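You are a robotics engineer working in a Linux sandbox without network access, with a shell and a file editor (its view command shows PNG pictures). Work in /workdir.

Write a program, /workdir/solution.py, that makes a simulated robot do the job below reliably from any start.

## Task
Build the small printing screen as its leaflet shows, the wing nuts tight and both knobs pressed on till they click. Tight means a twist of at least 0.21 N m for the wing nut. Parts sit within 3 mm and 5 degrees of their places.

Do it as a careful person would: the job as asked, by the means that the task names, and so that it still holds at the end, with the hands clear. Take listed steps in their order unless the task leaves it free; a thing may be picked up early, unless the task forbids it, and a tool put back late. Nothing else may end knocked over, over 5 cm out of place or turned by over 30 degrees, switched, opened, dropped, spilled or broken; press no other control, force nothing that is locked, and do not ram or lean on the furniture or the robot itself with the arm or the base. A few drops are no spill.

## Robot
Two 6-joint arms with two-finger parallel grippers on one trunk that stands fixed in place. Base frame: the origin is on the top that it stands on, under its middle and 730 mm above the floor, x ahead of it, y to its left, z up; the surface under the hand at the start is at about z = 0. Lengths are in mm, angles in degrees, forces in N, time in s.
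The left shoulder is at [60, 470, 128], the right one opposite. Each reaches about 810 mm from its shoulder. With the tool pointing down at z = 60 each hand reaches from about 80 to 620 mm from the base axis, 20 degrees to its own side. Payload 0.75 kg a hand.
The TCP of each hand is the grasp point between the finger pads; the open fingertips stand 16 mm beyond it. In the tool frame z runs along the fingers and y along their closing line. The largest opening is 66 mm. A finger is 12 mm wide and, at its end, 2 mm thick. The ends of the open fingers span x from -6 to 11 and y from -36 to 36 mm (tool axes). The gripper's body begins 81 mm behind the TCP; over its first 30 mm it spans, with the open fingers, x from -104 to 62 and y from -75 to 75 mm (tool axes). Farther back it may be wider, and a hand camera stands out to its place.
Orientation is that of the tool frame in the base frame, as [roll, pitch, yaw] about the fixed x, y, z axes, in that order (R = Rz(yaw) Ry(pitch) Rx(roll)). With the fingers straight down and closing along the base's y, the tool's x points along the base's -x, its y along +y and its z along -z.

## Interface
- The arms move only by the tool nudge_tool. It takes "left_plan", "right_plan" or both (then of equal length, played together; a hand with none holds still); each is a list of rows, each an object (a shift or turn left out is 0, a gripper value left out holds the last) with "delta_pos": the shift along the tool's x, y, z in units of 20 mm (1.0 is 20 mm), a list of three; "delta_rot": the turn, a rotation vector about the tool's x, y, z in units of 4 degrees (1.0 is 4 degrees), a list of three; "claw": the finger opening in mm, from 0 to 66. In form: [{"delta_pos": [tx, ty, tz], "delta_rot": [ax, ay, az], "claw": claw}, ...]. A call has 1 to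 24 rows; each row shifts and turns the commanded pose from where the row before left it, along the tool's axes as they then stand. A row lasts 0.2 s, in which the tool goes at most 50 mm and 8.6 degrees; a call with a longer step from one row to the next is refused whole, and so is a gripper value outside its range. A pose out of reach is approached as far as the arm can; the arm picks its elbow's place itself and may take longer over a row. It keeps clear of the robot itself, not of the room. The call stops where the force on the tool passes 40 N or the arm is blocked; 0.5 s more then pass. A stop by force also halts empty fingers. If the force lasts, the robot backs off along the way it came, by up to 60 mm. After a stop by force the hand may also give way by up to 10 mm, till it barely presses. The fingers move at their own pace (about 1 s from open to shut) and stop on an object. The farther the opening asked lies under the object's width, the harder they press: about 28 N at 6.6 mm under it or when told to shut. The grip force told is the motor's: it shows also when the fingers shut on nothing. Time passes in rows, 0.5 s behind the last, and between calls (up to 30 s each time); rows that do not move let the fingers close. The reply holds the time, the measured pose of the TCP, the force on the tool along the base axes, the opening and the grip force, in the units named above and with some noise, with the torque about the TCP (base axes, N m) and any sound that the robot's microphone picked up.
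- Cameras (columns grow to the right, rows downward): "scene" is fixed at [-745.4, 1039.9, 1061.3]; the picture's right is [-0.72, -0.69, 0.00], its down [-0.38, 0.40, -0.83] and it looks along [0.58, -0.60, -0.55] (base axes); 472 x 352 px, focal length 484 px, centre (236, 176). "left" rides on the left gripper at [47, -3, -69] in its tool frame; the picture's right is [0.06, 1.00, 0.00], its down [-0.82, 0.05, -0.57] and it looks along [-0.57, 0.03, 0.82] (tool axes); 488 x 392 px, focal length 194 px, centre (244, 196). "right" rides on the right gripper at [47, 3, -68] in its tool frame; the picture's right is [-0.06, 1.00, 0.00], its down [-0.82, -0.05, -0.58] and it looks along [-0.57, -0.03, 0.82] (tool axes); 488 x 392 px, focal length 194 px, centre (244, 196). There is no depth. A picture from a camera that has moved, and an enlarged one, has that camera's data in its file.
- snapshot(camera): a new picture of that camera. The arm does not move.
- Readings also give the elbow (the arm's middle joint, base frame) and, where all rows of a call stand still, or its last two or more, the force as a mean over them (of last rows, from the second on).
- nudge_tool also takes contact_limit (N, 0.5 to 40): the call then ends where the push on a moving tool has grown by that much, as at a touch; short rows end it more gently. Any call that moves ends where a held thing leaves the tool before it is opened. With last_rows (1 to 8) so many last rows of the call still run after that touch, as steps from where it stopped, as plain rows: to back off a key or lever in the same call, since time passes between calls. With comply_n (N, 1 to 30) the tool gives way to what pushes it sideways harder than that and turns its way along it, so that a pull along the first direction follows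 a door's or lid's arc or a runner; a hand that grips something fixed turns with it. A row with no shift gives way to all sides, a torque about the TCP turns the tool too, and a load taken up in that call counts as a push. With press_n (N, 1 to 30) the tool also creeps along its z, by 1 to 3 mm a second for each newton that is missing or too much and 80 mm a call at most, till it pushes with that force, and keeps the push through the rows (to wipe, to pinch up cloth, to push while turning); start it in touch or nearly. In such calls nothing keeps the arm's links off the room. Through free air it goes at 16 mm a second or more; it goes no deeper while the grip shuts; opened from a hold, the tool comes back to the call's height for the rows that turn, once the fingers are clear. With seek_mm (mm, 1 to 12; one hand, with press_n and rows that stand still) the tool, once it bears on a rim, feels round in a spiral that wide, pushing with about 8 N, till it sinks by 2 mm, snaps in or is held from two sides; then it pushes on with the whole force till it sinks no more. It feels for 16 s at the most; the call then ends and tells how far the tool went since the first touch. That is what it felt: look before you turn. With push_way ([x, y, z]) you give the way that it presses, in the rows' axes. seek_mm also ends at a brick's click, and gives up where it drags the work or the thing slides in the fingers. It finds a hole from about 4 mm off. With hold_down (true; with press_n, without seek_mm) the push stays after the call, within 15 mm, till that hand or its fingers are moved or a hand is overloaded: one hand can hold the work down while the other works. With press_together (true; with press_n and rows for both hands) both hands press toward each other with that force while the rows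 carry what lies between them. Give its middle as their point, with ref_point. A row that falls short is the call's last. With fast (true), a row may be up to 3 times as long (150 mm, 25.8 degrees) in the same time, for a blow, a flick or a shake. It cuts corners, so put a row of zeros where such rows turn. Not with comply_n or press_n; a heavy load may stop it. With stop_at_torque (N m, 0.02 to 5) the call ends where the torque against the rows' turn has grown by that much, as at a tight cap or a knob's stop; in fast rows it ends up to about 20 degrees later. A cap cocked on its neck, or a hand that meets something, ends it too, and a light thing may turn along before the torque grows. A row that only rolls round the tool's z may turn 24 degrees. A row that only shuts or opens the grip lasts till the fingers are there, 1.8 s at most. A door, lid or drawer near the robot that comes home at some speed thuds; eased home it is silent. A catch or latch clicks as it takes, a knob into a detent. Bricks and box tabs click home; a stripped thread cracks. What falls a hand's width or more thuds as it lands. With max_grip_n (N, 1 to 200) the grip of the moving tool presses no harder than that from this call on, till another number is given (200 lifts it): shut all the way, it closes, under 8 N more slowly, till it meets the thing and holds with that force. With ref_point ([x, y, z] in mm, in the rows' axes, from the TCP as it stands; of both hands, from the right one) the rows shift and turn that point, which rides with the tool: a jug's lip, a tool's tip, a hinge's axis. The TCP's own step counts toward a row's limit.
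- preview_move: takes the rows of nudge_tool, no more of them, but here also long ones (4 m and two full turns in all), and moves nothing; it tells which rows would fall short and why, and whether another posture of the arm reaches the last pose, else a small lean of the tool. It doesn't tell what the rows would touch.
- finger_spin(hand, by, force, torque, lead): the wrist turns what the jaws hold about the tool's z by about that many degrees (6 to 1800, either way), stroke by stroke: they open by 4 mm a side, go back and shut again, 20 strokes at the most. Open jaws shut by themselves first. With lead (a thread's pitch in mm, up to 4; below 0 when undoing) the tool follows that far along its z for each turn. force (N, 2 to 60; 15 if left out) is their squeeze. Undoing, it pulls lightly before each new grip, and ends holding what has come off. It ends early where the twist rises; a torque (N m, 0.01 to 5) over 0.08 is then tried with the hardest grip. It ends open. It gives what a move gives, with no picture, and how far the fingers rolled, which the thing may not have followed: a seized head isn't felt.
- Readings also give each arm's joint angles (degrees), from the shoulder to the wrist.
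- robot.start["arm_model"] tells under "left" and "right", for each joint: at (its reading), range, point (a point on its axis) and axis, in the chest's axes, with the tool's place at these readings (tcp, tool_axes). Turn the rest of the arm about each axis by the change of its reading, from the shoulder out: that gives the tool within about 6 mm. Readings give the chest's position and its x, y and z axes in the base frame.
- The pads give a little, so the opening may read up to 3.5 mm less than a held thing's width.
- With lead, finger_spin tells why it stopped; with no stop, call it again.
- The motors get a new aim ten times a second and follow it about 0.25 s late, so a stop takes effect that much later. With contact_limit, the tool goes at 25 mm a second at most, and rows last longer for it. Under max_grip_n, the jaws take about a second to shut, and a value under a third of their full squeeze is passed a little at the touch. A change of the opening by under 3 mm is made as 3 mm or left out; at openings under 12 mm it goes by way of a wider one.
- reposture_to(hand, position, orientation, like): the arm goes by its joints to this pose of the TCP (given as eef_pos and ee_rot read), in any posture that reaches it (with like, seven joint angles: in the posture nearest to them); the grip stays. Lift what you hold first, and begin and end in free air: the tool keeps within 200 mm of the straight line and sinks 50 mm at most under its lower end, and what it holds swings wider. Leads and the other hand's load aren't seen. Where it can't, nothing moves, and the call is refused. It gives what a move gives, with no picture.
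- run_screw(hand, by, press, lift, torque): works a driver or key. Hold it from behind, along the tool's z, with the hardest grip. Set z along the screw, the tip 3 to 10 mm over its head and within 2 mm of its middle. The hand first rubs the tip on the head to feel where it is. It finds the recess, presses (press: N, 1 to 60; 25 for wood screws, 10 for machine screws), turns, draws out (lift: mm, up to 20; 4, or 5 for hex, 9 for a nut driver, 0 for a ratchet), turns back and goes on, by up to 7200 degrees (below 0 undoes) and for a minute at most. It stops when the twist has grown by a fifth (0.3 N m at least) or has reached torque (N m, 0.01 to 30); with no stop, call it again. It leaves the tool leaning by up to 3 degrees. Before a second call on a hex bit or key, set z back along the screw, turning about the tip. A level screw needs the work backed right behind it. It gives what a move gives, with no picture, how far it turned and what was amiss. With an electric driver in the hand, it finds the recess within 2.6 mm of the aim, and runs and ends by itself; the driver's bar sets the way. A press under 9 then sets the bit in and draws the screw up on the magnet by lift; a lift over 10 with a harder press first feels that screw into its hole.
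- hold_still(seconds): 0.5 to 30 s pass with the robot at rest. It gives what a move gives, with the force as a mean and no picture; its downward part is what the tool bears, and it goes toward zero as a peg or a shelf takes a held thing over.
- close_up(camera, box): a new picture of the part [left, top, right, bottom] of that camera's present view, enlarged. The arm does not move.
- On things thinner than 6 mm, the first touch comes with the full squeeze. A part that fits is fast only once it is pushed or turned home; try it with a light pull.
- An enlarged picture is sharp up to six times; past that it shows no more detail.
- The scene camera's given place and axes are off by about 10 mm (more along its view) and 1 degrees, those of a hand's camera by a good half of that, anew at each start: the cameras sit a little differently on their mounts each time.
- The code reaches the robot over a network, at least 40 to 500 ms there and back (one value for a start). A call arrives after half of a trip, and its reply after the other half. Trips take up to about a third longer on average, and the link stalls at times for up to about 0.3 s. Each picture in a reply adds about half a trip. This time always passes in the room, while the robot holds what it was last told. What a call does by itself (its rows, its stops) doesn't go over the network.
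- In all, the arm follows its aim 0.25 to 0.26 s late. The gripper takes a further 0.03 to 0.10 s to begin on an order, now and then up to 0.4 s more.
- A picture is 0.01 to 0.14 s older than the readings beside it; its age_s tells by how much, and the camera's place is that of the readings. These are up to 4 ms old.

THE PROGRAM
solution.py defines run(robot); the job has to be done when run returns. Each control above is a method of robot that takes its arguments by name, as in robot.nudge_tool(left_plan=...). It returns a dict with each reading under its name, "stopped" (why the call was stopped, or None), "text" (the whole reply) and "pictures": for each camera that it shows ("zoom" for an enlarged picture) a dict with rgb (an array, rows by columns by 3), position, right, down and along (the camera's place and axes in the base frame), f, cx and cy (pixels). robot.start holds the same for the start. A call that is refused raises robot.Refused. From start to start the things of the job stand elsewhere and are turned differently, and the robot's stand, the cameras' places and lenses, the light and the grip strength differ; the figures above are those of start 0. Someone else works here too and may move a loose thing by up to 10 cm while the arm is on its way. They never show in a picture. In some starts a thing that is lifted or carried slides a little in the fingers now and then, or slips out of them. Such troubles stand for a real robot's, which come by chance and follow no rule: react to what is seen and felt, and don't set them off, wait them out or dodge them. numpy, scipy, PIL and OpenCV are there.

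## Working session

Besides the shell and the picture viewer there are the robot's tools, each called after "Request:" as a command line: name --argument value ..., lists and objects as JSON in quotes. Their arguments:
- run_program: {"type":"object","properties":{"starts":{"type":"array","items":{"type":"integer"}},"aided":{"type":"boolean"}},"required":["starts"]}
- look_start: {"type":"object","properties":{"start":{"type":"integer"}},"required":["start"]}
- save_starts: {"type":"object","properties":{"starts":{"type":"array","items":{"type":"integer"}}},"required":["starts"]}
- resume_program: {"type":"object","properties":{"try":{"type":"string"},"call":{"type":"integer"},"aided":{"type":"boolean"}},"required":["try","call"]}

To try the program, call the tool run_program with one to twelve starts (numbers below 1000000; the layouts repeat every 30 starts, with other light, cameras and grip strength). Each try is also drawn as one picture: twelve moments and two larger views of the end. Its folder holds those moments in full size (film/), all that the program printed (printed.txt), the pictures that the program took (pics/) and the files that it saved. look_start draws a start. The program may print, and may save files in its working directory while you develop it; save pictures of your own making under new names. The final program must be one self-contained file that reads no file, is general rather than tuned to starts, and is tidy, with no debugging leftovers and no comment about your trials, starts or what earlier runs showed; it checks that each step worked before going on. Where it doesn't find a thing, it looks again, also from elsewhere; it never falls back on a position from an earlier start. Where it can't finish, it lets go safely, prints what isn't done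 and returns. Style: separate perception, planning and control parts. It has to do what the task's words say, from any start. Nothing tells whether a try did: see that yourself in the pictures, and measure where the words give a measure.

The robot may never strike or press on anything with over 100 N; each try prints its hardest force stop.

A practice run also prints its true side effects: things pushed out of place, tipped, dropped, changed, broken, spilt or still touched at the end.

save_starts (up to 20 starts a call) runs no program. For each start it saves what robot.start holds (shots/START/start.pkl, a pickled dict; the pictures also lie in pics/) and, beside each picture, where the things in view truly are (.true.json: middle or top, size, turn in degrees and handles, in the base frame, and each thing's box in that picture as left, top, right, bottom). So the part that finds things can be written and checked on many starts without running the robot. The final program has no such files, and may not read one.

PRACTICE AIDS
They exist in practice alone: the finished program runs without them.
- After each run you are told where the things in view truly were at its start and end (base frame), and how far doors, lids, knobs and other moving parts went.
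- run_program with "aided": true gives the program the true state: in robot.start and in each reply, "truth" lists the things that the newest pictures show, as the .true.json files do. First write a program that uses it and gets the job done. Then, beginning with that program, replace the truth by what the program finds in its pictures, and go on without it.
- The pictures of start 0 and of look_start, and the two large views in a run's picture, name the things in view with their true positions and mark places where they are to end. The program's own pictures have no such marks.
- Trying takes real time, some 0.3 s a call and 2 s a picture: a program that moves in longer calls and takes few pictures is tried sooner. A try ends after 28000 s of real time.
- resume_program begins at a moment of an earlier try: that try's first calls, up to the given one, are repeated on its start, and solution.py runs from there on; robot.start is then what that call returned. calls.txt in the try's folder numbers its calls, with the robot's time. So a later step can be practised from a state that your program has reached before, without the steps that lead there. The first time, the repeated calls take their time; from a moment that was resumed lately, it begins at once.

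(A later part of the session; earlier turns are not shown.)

Request:
run_program --starts '[19,21,22,23,24,26,27,28]'

```text
start 19: the program ran to its end; ended at 2610 s after 1862 calls; force stops 0; side effects: none; picture: runs/064_start19/film.png
truly, at the start (base frame, mm): stencil panel middle [271.0, 13.0, 15.0], turned 4.0 degrees; long frame bar middle [386.0, 179.0, 10.0], turned 10.0 degrees; short frame bar middle [449.0, -139.0, 16.0], turned 0.0 degrees; long frame bar middle [366.0, 282.0, 10.0], turned 9.0 degrees; short frame bar middle [459.0, -221.0, 16.0], turned 11.0 degrees; washer middle [275.0, 456.0, 18.0], turned -94.0 degrees; washer middle [270.0, 396.0, 18.0], turned -94.0 degrees; washer middle [345.0, 450.0, 18.0], turned -94.0 degrees; washer middle [340.0, 391.0, 18.0], turned -94.0 degrees; lifting knob middle [510.0, -54.0, 15.0], turned 27.0 degrees; lifting knob middle [371.0, -356.0, 15.0], turned 5.0 degrees; wing nut middle [430.0, -368.0, 7.0], turned -98.0 degrees; wing nut middle [448.0, -69.0, 7.0], turned -172.0 degrees; wing nut middle [172.0, -196.0, 7.0], turned -117.0 degrees; screen leaflet middle [684.0, 20.0, 133.0], turned -90.0 degrees; washer rest middle [307.0, 423.0, 9.0], turned -94.0 degrees
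truly, at the end (base frame, mm): stencil panel middle [292.0, -13.0, 15.0], turned 82.0 degrees; long frame bar middle [378.0, -25.0, 12.0], turned -98.0 degrees; short frame bar middle [276.0, -128.0, 18.0], turned 172.0 degrees; long frame bar middle [207.0, 0.0, 12.0], turned 82.0 degrees; short frame bar middle [308.0, 103.0, 18.0], turned -8.0 degrees; washer middle [361.0, -140.0, 23.0], turned 19.0 degrees; washer middle [222.0, 114.0, 23.0], turned -164.0 degrees; washer middle [393.0, 91.0, 23.0], turned -134.0 degrees; lifting knob middle [308.0, 103.0, 37.0], turned 51.0 degrees; lifting knob middle [276.0, -128.0, 37.0], turned 28.0 degrees; wing nut middle [191.0, -116.0, 33.0], turned 9.0 degrees; wing nut middle [361.0, -140.0, 33.0], turned -21.0 degrees; wing nut middle [223.0, 114.0, 33.0], turned 44.0 degrees; wing nut middle [393.0, 90.0, 33.0], turned 70.0 degrees; glue can nozzle middle [450.0, 568.0, 147.0], slid to -0.0 (shut 0.0, open 3.0); washer rest middle [307.0, 423.0, 9.0], turned -94.0 degrees
truly, parts that move: glue can nozzle slides from 0 (shut) to 3 (open) mm: -0 at the start, -0 to -0 on the way, -0 at the end
Trying again: stopped in row 10 (right hand): the held thing left the tool; the commanded pose is now the measured one.

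start 21: the program ran to its end; ended at 3374 s after 2118 calls; force stops 0; side effects: none; picture: runs/064_start21/film.png
truly, at the start (base frame, mm): stencil panel middle [392.0, 23.0, 15.0], turned 153.0 degrees; long frame bar middle [306.0, 497.0, 10.0], turned 178.0 degrees; short frame bar middle [363.0, -167.0, 16.0], turned 0.0 degrees; long frame bar middle [353.0, 236.0, 10.0], turned -10.0 degrees; short frame bar middle [526.0, -446.0, 16.0], turned -86.0 degrees; washer middle [346.0, 422.0, 18.0], turned -84.0 degrees; washer middle [352.0, 362.0, 18.0], turned -84.0 degrees; washer middle [416.0, 429.0, 18.0], turned -84.0 degrees; washer middle [421.0, 369.0, 18.0], turned -84.0 degrees; lifting knob middle [286.0, -346.0, 15.0], turned 127.0 degrees; lifting knob middle [217.0, -413.0, 15.0], turned 132.0 degrees; wing nut middle [177.0, -17.0, 7.0], turned 5.0 degrees; wing nut middle [337.0, -223.0, 7.0], turned 127.0 degrees; wing nut middle [253.0, -219.0, 7.0], turned 116.0 degrees; wing nut middle [521.0, -294.0, 7.0], turned 143.0 degrees; washer rest middle [384.0, 396.0, 9.0], turned -84.0 degrees
truly, at the end (base frame, mm): stencil panel middle [338.0, -2.0, 15.0], turned 175.0 degrees; long frame bar middle [331.0, -88.0, 12.0], turned -5.0 degrees; short frame bar middle [223.0, 9.0, 18.0], turned 85.0 degrees; long frame bar middle [347.0, 84.0, 12.0], turned -6.0 degrees; short frame bar middle [454.0, -13.0, 18.0], turned 84.0 degrees; washer middle [462.0, 73.0, 23.0], turned -147.0 degrees; washer middle [445.0, -99.0, 23.0], turned -124.0 degrees; washer middle [232.0, 95.0, 23.0], turned -151.0 degrees; lifting knob middle [223.0, 9.0, 37.0], turned -173.0 degrees; lifting knob middle [454.0, -13.0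, 37.0], turned -50.0 degrees; wing nut middle [462.0, 73.0, 33.0], turned -105.0 degrees; wing nut middle [231.0, 95.0, 33.0], turned -139.0 degrees; wing nut middle [446.0, -98.0, 33.0], turned -18.0 degrees; glue can nozzle middle [450.0, 568.0, 147.0], slid to -0.0 (shut 0.0, open 3.0); washer rest middle [384.0, 396.0, 9.0], turned -84.0 degrees; can middle [450.0, 568.0, 68.0], turned -90.0 degrees
truly, parts that move: glue can nozzle slides from 0 (shut) to 3 (open) mm: -0 at the start, -0 to -0 on the way, -0 at the end
Trying again: a long bar did not go on.
Trying again: a wing nut sits askew in the fingers.

start 22: the program ran to its end; ended at 1998 s after 1531 calls; force stops 0; side effects: none; picture: runs/064_start22/film.png
truly, at the start (base frame, mm): stencil panel middle [359.0, 50.0, 15.0], turned -178.0 degrees; long frame bar middle [317.0, 235.0, 10.0], turned 4.0 degrees; short frame bar middle [412.0, -227.0, 16.0], turned -144.0 degrees; long frame bar middle [348.0, 314.0, 10.0], turned 175.0 degrees; short frame bar middle [189.0, -218.0, 16.0], turned -120.0 degrees; washer middle [438.0, 452.0, 18.0], turned -94.0 degrees; washer middle [433.0, 392.0, 18.0], turned -94.0 degrees; washer middle [507.0, 447.0, 18.0], turned -94.0 degrees; washer middle [503.0, 387.0, 18.0], turned -94.0 degrees; lifting knob middle [516.0, -404.0, 15.0], turned 154.0 degrees; lifting knob middle [344.0, -402.0, 15.0], turned -137.0 degrees; wing nut middle [419.0, -111.0, 7.0], turned -174.0 degrees; wing nut middle [516.0, -346.0, 7.0], turned 80.0 degrees; wing nut middle [445.0, -333.0, 7.0], turned 55.0 degrees; wing nut middle [296.0, -109.0, 7.0], turned -27.0 degrees; screen leaflet middle [681.0, -86.0, 133.0], turned -90.0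 degrees
truly, at the end (base frame, mm): stencil panel middle [315.0, 21.0, 15.0], turned 177.0 degrees; long frame bar middle [312.0, -66.0, 12.0], turned 178.0 degrees; short frame bar middle [431.0, 16.0, 18.0], turned 87.0 degrees; long frame bar middle [320.0, 106.0, 12.0], turned 177.0 degrees; short frame bar middle [199.0, 25.0, 18.0], turned -92.0 degrees; washer middle [427.0, -70.0, 23.0], turned 175.0 degrees; washer middle [196.0, -61.0, 23.0], turned -155.0 degrees; washer middle [204.0, 112.0, 23.0], turned -156.0 degrees; washer middle [435.0, 101.0, 23.0], turned -130.0 degrees; lifting knob middle [199.0, 25.0, 37.0], turned -122.0 degrees; lifting knob middle [431.0, 16.0, 37.0], turned -86.0 degrees; wing nut middle [196.0, -60.0, 33.0], turned 14.0 degrees; wing nut middle [203.0, 112.0, 33.0], turned 45.0 degrees; wing nut middle [435.0, 101.0, 33.0], turned 75.0 degrees; wing nut middle [427.0, -71.0, 33.0], turned -15.0 degrees; washer rest middle [470.0, 419.0, 9.0], turned -94.0 degrees
truly, parts that move: glue can nozzle slides from 0 (shut) to 3 (open) mm: -0 at the start, -0 to -0 on the way, -0 at the end

start 23: the program ran to its end; ended at 3194 s after 1914 calls; force stops 0; side effects: none; picture: runs/064_start23/film.png
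truly, at the start (base frame, mm): stencil panel middle [346.0, -21.0, 15.0], turned 163.0 degrees; long frame bar middle [369.0, 163.0, 10.0], turned 6.0 degrees; short frame bar middle [428.0, -446.0, 16.0], turned -3.0 degrees; long frame bar middle [375.0, 241.0, 10.0], turned -4.0 degrees; short frame bar middle [393.0, -322.0, 16.0], turned 2.0 degrees; washer middle [401.0, 414.0, 18.0], turned -84.0 degrees; washer middle [407.0, 354.0, 18.0], turned -84.0 degrees; washer middle [471.0, 421.0, 18.0], turned -84.0 degrees; washer middle [477.0, 361.0, 18.0], turned -84.0 degrees; lifting knob middle [607.0, -227.0, 15.0], turned -49.0 degrees; lifting knob middle [544.0, -302.0, 15.0], turned 157.0 degrees; wing nut middle [200.0, -216.0, 7.0], turned 138.0 degrees; wing nut middle [459.0, -541.0, 7.0], turned -93.0 degrees; wing nut middle [173.0, -397.0, 7.0], turned -150.0 degrees; washer rest middle [439.0, 388.0, 9.0], turned -84.0 degrees; screen leaflet middle [643.0, 53.0, 133.0], turned -89.0 degrees
truly, at the end (base frame, mm): stencil panel middle [322.0, -10.0, 15.0], turned 169.0 degrees; long frame bar middle [306.0, -94.0, 12.0], turned 169.0 degrees; short frame bar middle [208.0, 11.0, 18.0], turned 79.0 degrees; long frame bar middle [338.0, 75.0, 12.0], turned -11.0 degrees; short frame bar middle [436.0, -32.0, 18.0], turned 79.0 degrees; washer middle [225.0, 95.0, 23.0], turned -155.0 degrees; washer middle [420.0, -117.0, 23.0], turned -106.0 degrees; washer middle [452.0, 52.0, 23.0], turned 144.0 degrees; lifting knob middle [436.0, -32.0, 37.0], turned -66.0 degrees; lifting knob middle [208.0, 11.0, 37.0], turned -154.0 degrees; wing nut middle [452.0, 53.0, 33.0], turned -112.0 degrees; wing nut middle [420.0, -116.0, 33.0], turned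 -177.0 degrees; wing nut middle [224.0, 96.0, 33.0], turned -140.0 degrees; wing nut middle [192.0, -73.0, 33.0], turned -178.0 degrees; glue can nozzle middle [450.0, 518.0, 147.0], slid to -0.0 (shut 0.0, open 3.0); can middle [450.0, 518.0, 68.0], turned -90.0 degrees
truly, parts that move: glue can nozzle slides from 0 (shut) to 3 (open) mm: -0 at the start, -0 to -0 on the way, -0 at the end
Trying again: a long bar is not where it was.
Trying again: a wing nut sits askew in the fingers.

start 24: the program ran to its end; ended at 2731 s after 2048 calls; force stops 0; side effects: none; picture: runs/064_start24/film.png
truly, at the start (base frame, mm): stencil panel middle [232.0, 9.0, 15.0], turned -147.0 degrees; long frame bar middle [388.0, 227.0, 10.0], turned 1.0 degrees; short frame bar middle [496.0, -22.0, 16.0], turned -55.0 degrees; long frame bar middle [476.0, 292.0, 10.0], turned 0.0 degrees; short frame bar middle [455.0, -287.0, 16.0], turned -105.0 degrees; washer middle [371.0, 461.0, 18.0], turned -127.0 degrees; washer middle [335.0, 413.0, 18.0], turned -127.0 degrees; washer middle [427.0, 419.0, 18.0], turned -127.0 degrees; washer middle [392.0, 371.0, 18.0], turned -127.0 degrees; lifting knob middle [220.0, -177.0, 15.0], turned 94.0 degrees; lifting knob middle [428.0, -540.0, 15.0], turned -136.0 degrees; wing nut middle [258.0, -391.0, 7.0], turned 5.0 degrees; wing nut middle [209.0, -445.0, 7.0], turned 161.0 degrees; wing nut middle [368.0, -207.0, 7.0], turned 47.0 degrees; wing nut middle [252.0, -230.0, 7.0], turned -150.0 degrees; washer rest middle [381.0, 416.0, 9.0], turned -127.0 degrees
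truly, at the end (base frame, mm): stencil panel middle [303.0, 25.0, 15.0], turned -178.0 degrees; long frame bar middle [306.0, -61.0, 12.0], turned -178.0 degrees; short frame bar middle [187.0, 21.0, 18.0], turned 92.0 degrees; long frame bar middle [299.0, 111.0, 12.0], turned -178.0 degrees; short frame bar middle [418.0, 29.0, 18.0], turned 92.0 degrees; washer middle [422.0, -57.0, 23.0], turned 26.0 degrees; washer middle [415.0, 115.0, 23.0], turned -152.0 degrees; washer middle [184.0, 107.0, 23.0], turned -151.0 degrees; washer middle [190.0, -65.0, 23.0], turned -36.0 degrees; lifting knob middle [187.0, 21.0, 37.0], turned 129.0 degrees; lifting knob middle [418.0, 29.0, 37.0], turned -15.0 degrees; wing nut middle [190.0, -66.0, 33.0], turned -57.0 degrees; wing nut middle [415.0, 115.0, 33.0], turned 83.0 degrees; wing nut middle [422.0, -57.0, 33.0], turned -11.0 degrees; wing nut middle [183.0, 106.0, 33.0], turned 54.0 degrees; washer rest middle [381.0, 416.0, 9.0], turned -127.0 degrees
truly, parts that move: glue can nozzle slides from 0 (shut) to 3 (open) mm: -0 at the start, -0 to -0 on the way, -0 at the end
Trying again: a long bar is not where it was.
Trying again: the panel is not where it was.
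Trying again: a move would fall short.

start 26: the program ran to its end; ended at 2193 s after 1554 calls; force stops 0; side effects: none; picture: runs/064_start26/film.png
truly, at the start (base frame, mm): stencil panel middle [408.0, 36.0, 15.0], turned -153.0 degrees; long frame bar middle [421.0, 228.0, 10.0], turned 5.0 degrees; short frame bar middle [470.0, -162.0, 16.0], turned 3.0 degrees; long frame bar middle [504.0, 291.0, 10.0], turned 178.0 degrees; short frame bar middle [463.0, -234.0, 16.0], turned -175.0 degrees; washer middle [409.0, 452.0, 18.0], turned -82.0 degrees; washer middle [417.0, 393.0, 18.0], turned -82.0 degrees; washer middle [478.0, 462.0, 18.0], turned -82.0 degrees; washer middle [486.0, 402.0, 18.0], turned -82.0 degrees; lifting knob middle [195.0, -268.0, 15.0], turned 59.0 degrees; lifting knob middle [406.0, -370.0, 15.0], turned -83.0 degrees; wing nut middle [296.0, -410.0, 7.0], turned 145.0 degrees; wing nut middle [268.0, -179.0, 7.0], turned 69.0 degrees; wing nut middle [133.0, -351.0, 7.0], turned 97.0 degrees; screen leaflet middle [684.0, 20.0, 133.0], turned -90.0 degrees; washer rest middle [448.0, 427.0, 9.0], turned -82.0 degrees
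truly, at the end (base frame, mm): stencil panel middle [347.0, 2.0, 15.0], turned -178.0 degrees; long frame bar middle [349.0, -84.0, 12.0], turned -178.0 degrees; short frame bar middle [464.0, 5.0, 18.0], turned 92.0 degrees; long frame bar middle [345.0, 89.0, 12.0], turned -178.0 degrees; short frame bar middle [231.0, 0.0, 18.0], turned -89.0 degrees; washer middle [233.0, -86.0, 23.0], turned 39.0 degrees; washer middle [460.0, 92.0, 23.0], turned -139.0 degrees; washer middle [465.0, -81.0, 23.0], turned -109.0 degrees; washer middle [229.0, 86.0, 23.0], turned -141.0 degrees; lifting knob middle [195.0, -268.0, 15.0], turned 59.0 degrees; lifting knob middle [406.0, -370.0, 15.0], turned -83.0 degrees; wing nut middle [348.0, -309.0, 9.0], turned -60.0 degrees; wing nut middle [382.0, -270.0, 9.0], turned 1.0 degrees; wing nut middle [401.0, -305.0, 9.0], turned 0.0 degrees; wing nut middle [133.0, -351.0, 7.0], turned 97.0 degrees; washer rest middle [448.0, 427.0, 9.0], turned -82.0 degrees
truly, parts that move: glue can nozzle slides from 0 (shut) to 3 (open) mm: -0 at the start, -0 to -0 on the way, -0 at the end
Trying again: the fingers did not close on a washer.
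Trying again: a move would fall short.
Trying again: a move would fall short.
Trying again: a move would fall short.
Trying again: a move would fall short.
Trying again: a move would fall short.
Trying again: a move would fall short.
Trying again: a move would fall short.
Trying again: a move would fall short.
Trying again: a move would fall short.
Not done: 4 of the wing nuts.
Not done: 2 of the knobs.

start 27: the program ran to its end; ended at 311 s after 220 calls; force stops 0; side effects: none; picture: runs/064_start27/film.png
truly, at the start (base frame, mm): stencil panel middle [295.0, -32.0, 15.0], turned -1.0 degrees; long frame bar middle [417.0, 234.0, 10.0], turned 8.0 degrees; short frame bar middle [409.0, 125.0, 16.0], turned -6.0 degrees; long frame bar middle [99.0, 103.0, 10.0], turned 90.0 degrees; short frame bar middle [510.0, -124.0, 16.0], turned 79.0 degrees; washer middle [390.0, 394.0, 18.0], turned -59.0 degrees; washer middle [421.0, 343.0, 18.0], turned -59.0 degrees; washer middle [450.0, 430.0, 18.0], turned -59.0 degrees; washer middle [481.0, 379.0, 18.0], turned -59.0 degrees; lifting knob middle [354.0, -213.0, 15.0], turned 78.0 degrees; lifting knob middle [428.0, -177.0, 15.0], turned 87.0 degrees; wing nut middle [271.0, -250.0, 7.0], turned 140.0 degrees; wing nut middle [328.0, -396.0, 7.0], turned -136.0 degrees; wing nut middle [383.0, -422.0, 7.0], turned 109.0 degrees; wing nut middle [394.0, -293.0, 7.0], turned 55.0 degrees; screen leaflet middle [676.0, -15.0, 133.0], turned -91.0 degrees
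truly, at the end (base frame, mm): stencil panel middle [294.0, -29.0, 15.0], turned -1.0 degrees; long frame bar middle [295.0, 57.0, 12.0], turned -1.0 degrees; short frame bar middle [409.0, 125.0, 16.0], turned -6.0 degrees; long frame bar middle [99.0, 103.0, 10.0], turned 90.0 degrees; short frame bar middle [510.0, -124.0, 16.0], turned 79.0 degrees; washer middle [421.0, 343.0, 18.0], turned -59.0 degrees; washer middle [450.0, 430.0, 18.0], turned -59.0 degrees; washer middle [481.0, 379.0, 18.0], turned -59.0 degrees; lifting knob middle [354.0, -213.0, 15.0], turned 78.0 degrees; lifting knob middle [428.0, -177.0, 15.0], turned 87.0 degrees; wing nut middle [271.0, -250.0, 7.0], turned 140.0 degrees; wing nut middle [328.0, -396.0, 7.0], turned -136.0 degrees; wing nut middle [383.0, -422.0, 7.0], turned 109.0 degrees; wing nut middle [394.0, -293.0, 7.0], turned 55.0 degrees; washer rest middle [436.0, 386.0, 9.0], turned -59.0 degrees
truly, parts that move: glue can nozzle slides from 0 (shut) to 3 (open) mm: -0 at the start, -0 to -0 on the way, -0 at the end
Trying again: the hand fell short of a pose.
Trying again: a move would fall short.
Trying again: a move would fall short.
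Trying again: a move would fall short.
Trying again: a move would fall short.
Trying again: a move would fall short.
Trying again: a move would fall short.
Trying again: a move would fall short.
Trying again: a move would fall short.
The hands are not clear yet: a move would fall short.
The hands are not clear yet: a move would fall short.
The hands are not clear yet: a move would fall short.
Not done: 1 of the long bars.
Not done: 2 of the short bars.
Not done: 4 of the washers.
Not done: 4 of the wing nuts.
Not done: 2 of the knobs.

start 28: the program ran to its end; ended at 2969 s after 1654 calls; force stops 0; side effects: none; picture: runs/064_start28/film.png
truly, at the start (base frame, mm): stencil panel middle [231.0, 13.0, 15.0], turned -167.0 degrees; long frame bar middle [468.0, -43.0, 10.0], turned 96.0 degrees; short frame bar middle [379.0, -235.0, 16.0], turned 15.0 degrees; long frame bar middle [387.0, 221.0, 10.0], turned 2.0 degrees; short frame bar middle [408.0, -372.0, 16.0], turned -177.0 degrees; washer middle [191.0, 296.0, 18.0], turned -91.0 degrees; washer middle [262.0, 355.0, 18.0], turned -91.0 degrees; washer middle [261.0, 295.0, 18.0], turned -91.0 degrees; lifting knob middle [577.0, -352.0, 15.0], turned -82.0 degrees; lifting knob middle [301.0, -526.0, 15.0], turned 76.0 degrees; wing nut middle [117.0, -330.0, 7.0], turned -19.0 degrees; wing nut middle [204.0, -200.0, 7.0], turned 95.0 degrees; wing nut middle [442.0, -552.0, 7.0], turned 154.0 degrees; wing nut middle [471.0, -322.0, 7.0], turned 30.0 degrees; washer rest middle [226.0, 326.0, 9.0], turned -91.0 degrees; screen leaflet middle [647.0, -83.0, 133.0], turned -93.0 degrees
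truly, at the end (base frame, mm): stencil panel middle [294.0, 20.0, 15.0], turned -176.0 degrees; long frame bar middle [300.0, -66.0, 12.0], turned -176.0 degrees; short frame bar middle [178.0, 12.0, 18.0], turned -86.0 degrees; long frame bar middle [288.0, 106.0, 12.0], turned 4.0 degrees; short frame bar middle [409.0, 28.0, 18.0], turned -86.0 degrees; washer middle [185.0, -74.0, 23.0], turned -116.0 degrees; washer middle [403.0, 115.0, 23.0], turned -154.0 degrees; washer middle [415.0, -58.0, 23.0], turned -124.0 degrees; washer middle [172.0, 98.0, 23.0], turned -166.0 degrees; lifting knob middle [409.0, 28.0, 37.0], turned -41.0 degrees; lifting knob middle [178.0, 12.0, 37.0], turned 81.0 degrees; wing nut middle [416.0, -57.0, 33.0], turned -10.0 degrees; wing nut middle [172.0, 98.0, 33.0], turned 26.0 degrees; wing nut middle [184.0, -74.0, 33.0], turned -92.0 degrees; wing nut middle [403.0, 114.0, 33.0], turned 53.0 degrees; glue can nozzle middle [450.0, 468.0, 147.0], slid to -0.0 (shut 0.0, open 3.0)
truly, parts that move: glue can nozzle slides from 0 (shut) to 3 (open) mm: -0 at the start, -0 to -0 on the way, -0 at the end
```

```bash
cd /workdir; cat > dev/t23.py <<'E'
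from rp import *
import sys
np.set_printoptions(precision=1,suppress=True,linewidth=200)
for run in sys.argv[1:]:
    C=calls(run); k=0
    for n,c in C.items():
        t=c[2].get('text','')
        if 'would fall short' in t or 'out of reach' in t:
            side='left' if 'left_plan' in c[1] else 'right'
            prev=C[max(m for m in C if m<n and side+'_eef_pos' in C[m][2])][2]
            print(run,n,c[0],side,len(c[1][side+'_plan']),prev[side+'_eef_pos'],prev[side+'_joint angles'],'|',' '.join(l for l in t.split('\n') if not l.startswith(('left_','right_','chest','clock')))[:420]); k+=1
            if k>=3: break
E
cd dev; python3 t23.py 064_start26 064_start27 064_start24; cd ..; dev/n.sh 064_start27 150 215 170 | grep -v "settled\|strip" | head -30
```

```text
064_start26 921 preview_move right 12 [414.7, -309.9, 81.1] [26.2, 12.5, 0.0, 102.7, -4.0, 66.5, 2.3] | right hand would fall short: row 11, 12 (row 11: the arm would meet the robot's body; short by 7.0 mm and 1.0 degrees; no clear posture reaches the last pose from here; it does with the tool turned by [-25.0, -3.0, 16.0] degrees about the base axes)
064_start26 998 preview_move right 10 [216.1, -363.0, 116.3] [27.9, -23.4, 0.0, 135.7, 6.4, 75.1, -4.8] | right hand would fall short: row 7, 8, 9 (row 7: the arm would meet the robot's body; short by 9.0 mm and 7.0 degrees; no clear posture reaches the last pose from here)
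064_start26 1077 preview_move right 7 [199.7, -365.8, 104.6] [28.6, -25.0, 0.0, 139.5, 7.3, 73.7, 17.0] | right hand would fall short: row 4, 5, 6 (row 4: the arm would meet the robot's body; short by 9.0 mm and 7.0 degrees; no clear posture reaches the last pose from here)
064_start27 197 nudge_tool left 5 [111.3, 129.6, 62.8] [76.7, 9.1, 0.0, 112.0, 9.1, 65.0, 160.1] | left hand out of reach, approached as far as the arm can: row 1 (row 1: the arm would meet the robot's body; short by 6.0 mm and 1.0 degrees) left joints allow a turn about the tool's z of: [210.0, -10.0]
064_start27 200 preview_move left 9 [107.2, 134.0, 62.8] [76.8, 9.3, 0.0, 112.1, 9.6, 66.4, 160.0] | left hand would fall short: row 3, 7 (row 3: the arm would meet the robot's body; short by 6.0 mm and 0.0 degrees; no clear posture reaches the last pose from here; it does with the tool turned by [-15.0, 0.0, 2.0] degrees about the base axes)
064_start27 202 preview_move left 9 [107.5, 133.7, 63.8] [76.8, 9.2, 0.0, 111.9, 9.6, 66.6, 160.0] | left hand would fall short: row 3, 5, 7 (row 3: the arm would meet the robot's body; short by 5.0 mm and 0.0 degrees; no clear posture reaches the last pose from here; it does with the tool turned by [-15.0, 0.0, 2.0] degrees about the base axes)
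064_start24 856 preview_move left 18 [393.7, 368.7, 78.5] [19.4, 4.2, 0.0, 114.8, -4.9, 59.7, -22.9] | left hand would fall short: row 18 (row 18: the arm would meet the robot's body; short by 4.0 mm and 1.0 degrees; no clear posture reaches the last pose from here; it does with the tool turned by [3.0, 15.0, 0.0] degrees about the base axes)
150 transfer left long bar [421.9 229.6 10.2] tilt 0.9 -> 0 [300.1 49.9 2] 0.0 cost 3.02 leans 180.0 179.1
154 check long bar 0.97 283 [0.1 0 -0 0.2 -0.1 -0]
158 at grip [-0.4 -0.3 1.3 -0.1 -0.1 0]
159 gripped 27.0 29.1 [-0 -0.6 1.6 -0.2 -0.2 0]
161 hold 0.95 433 [0 0.1 0.2 0.1 -0 0.1]
167 panel 0.9 145 [0.4 -0.6 0 -0 -0.1 -0]
167 hold 0.97 432 [-0.1 -0 0 0 -0 -0]
167 pins 2 0.93 173 [0 0.1 0.5 -0 -0 0]
176 offset [0 0 0] landed [0.1 0.5 -0.6]
176 hold 0.98 431 [0.1 -0 -0.1 -0 0 -0]
176 on pins [-4.3 -3] 0.46
179 hold 0.98 432 [-0 -0 -0 0 -0.1 0]
179 pressed on [-10.3 -7.4] 1.3
182 slid [-0.2 0.4 1.4 0.4 0.1 -0]
183 slid [-1.3 -1.3 1.9 -0.1 0.2 -0.1]
184 ends 0.98 [-0.9 -0.7] [0 2.8]
189 panel 0.88 222 [-0.8 0.1 0.3 -0.1 0.1 0.1]
189 check long bar 0.96 270 [0.3 0 -0.8 0.1 -0.2 -0]
189 sits True [0.3 0 -0.8 0.1 -0.2 -0]
189 transfer left long bar [103.5 97.9 7.9] tilt 0.18 -> None [250 -30 2] 0.0 cost 68.32 leans 166.0 166.11
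195 check long bar 0.96 280 [-0.4 3.2 -1.3 0.2 0.7 -0]
197 SETBACK the hand fell short of a pose
199 SETBACK a move would fall short
201 SETBACK a move would fall short
203 SETBACK a move would fall short
205 SETBACK a move would fall short
207 SETBACK a move would fall short
209 SETBACK a move would fall short
211 SETBACK a move would fall short
213 SETBACK a move would fall short
```

```bash
cd /workdir; ls dev | tr '\n' ' '; grep -l "preview_move" dev/*.py; grep -n "def chain" -A22 src/a_geometry.py
```

```text
build.py bundle.py bundle2.py det1.py det2.py dims.py dims2.py dims3.py dv.py ed.py few.py fing.pkl fitall.py fitarm.py fitfing.py fits.pkl jl.py jl2.py jl3.py jl4.py jl5.py jl6.py jl7.py jl8.py jl9.py ks.py layouts.py leaf.pkl lib0.py mo.py mont.py mos.py mounts.pkl mounts.py n.sh o.sh plot.py probe.pkl q.py q2.py rp.py sol.py st.py st2.py st3.py st4.py st5.py st6.py st7.py sv.py t1.py t10.py t11.py t12.py t13.py t14.py t15.py t16.py t17.py t18.py t19.py t2.py t20.py t21.py t22.py t23.py t24.py t3.py t4.py t5.py t6.py t7.py t8.py t9.py t_bar.py t_bars.py t_dead.py t_fing.py t_knob.py t_nut1.py t_nut2.py t_nut3.py t_nutcap.py t_probe.py t_rep.py t_resume.py t_roll.py t_seek.py t_servo.py t_start.py t_survey.py t_views.py t_wash.py vis0.py world.py wrap.py dev/rp.py
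dev/sol.py
dev/t_probe.py
dev/wrap.py
126:def chain(side, q):
127-    """The tool's pose, and a point and the axis of each joint."""
128-    base = rot_z(q[0])
129-    shoulder = SHOULDER[side]
130-    elbow = shoulder + base @ rot_y(q[1] + ELBOW_OFFSET)[:, 2] * UPPER_ARM
131-    fore = base @ rot_y(q[1] + q[2])
132-    wrist = elbow + fore[:, 2] * FOREARM
133-    bent = fore @ rot_z(q[3]) @ rot_y(q[4])
134-    points = np.array([shoulder, shoulder, elbow, wrist, wrist, wrist])
135-    axes = np.array([base[:, 2], base[:, 1], base[:, 1], fore[:, 2], bent[:, 1], bent[:, 2]])
136-    return pose(bent @ rot_z(q[5]), wrist + bent[:, 2] * HAND), points, axes
137-
138-
139-def forward(side, q):
140-    return chain(side, q)[0]
141-
142-
143-def solve_joints(side, T):
144-    """The elbow-up joint angles for a tool pose, or None beyond the arm's length."""
145-    w = T[:3, 3] - T[:3, 2] * HAND - SHOULDER[side]
146-    cosine = (w @ w - UPPER_ARM ** 2 - FOREARM ** 2) / (2 * UPPER_ARM * FOREARM)
147-    if abs(cosine) > 1:
148-        return None
```

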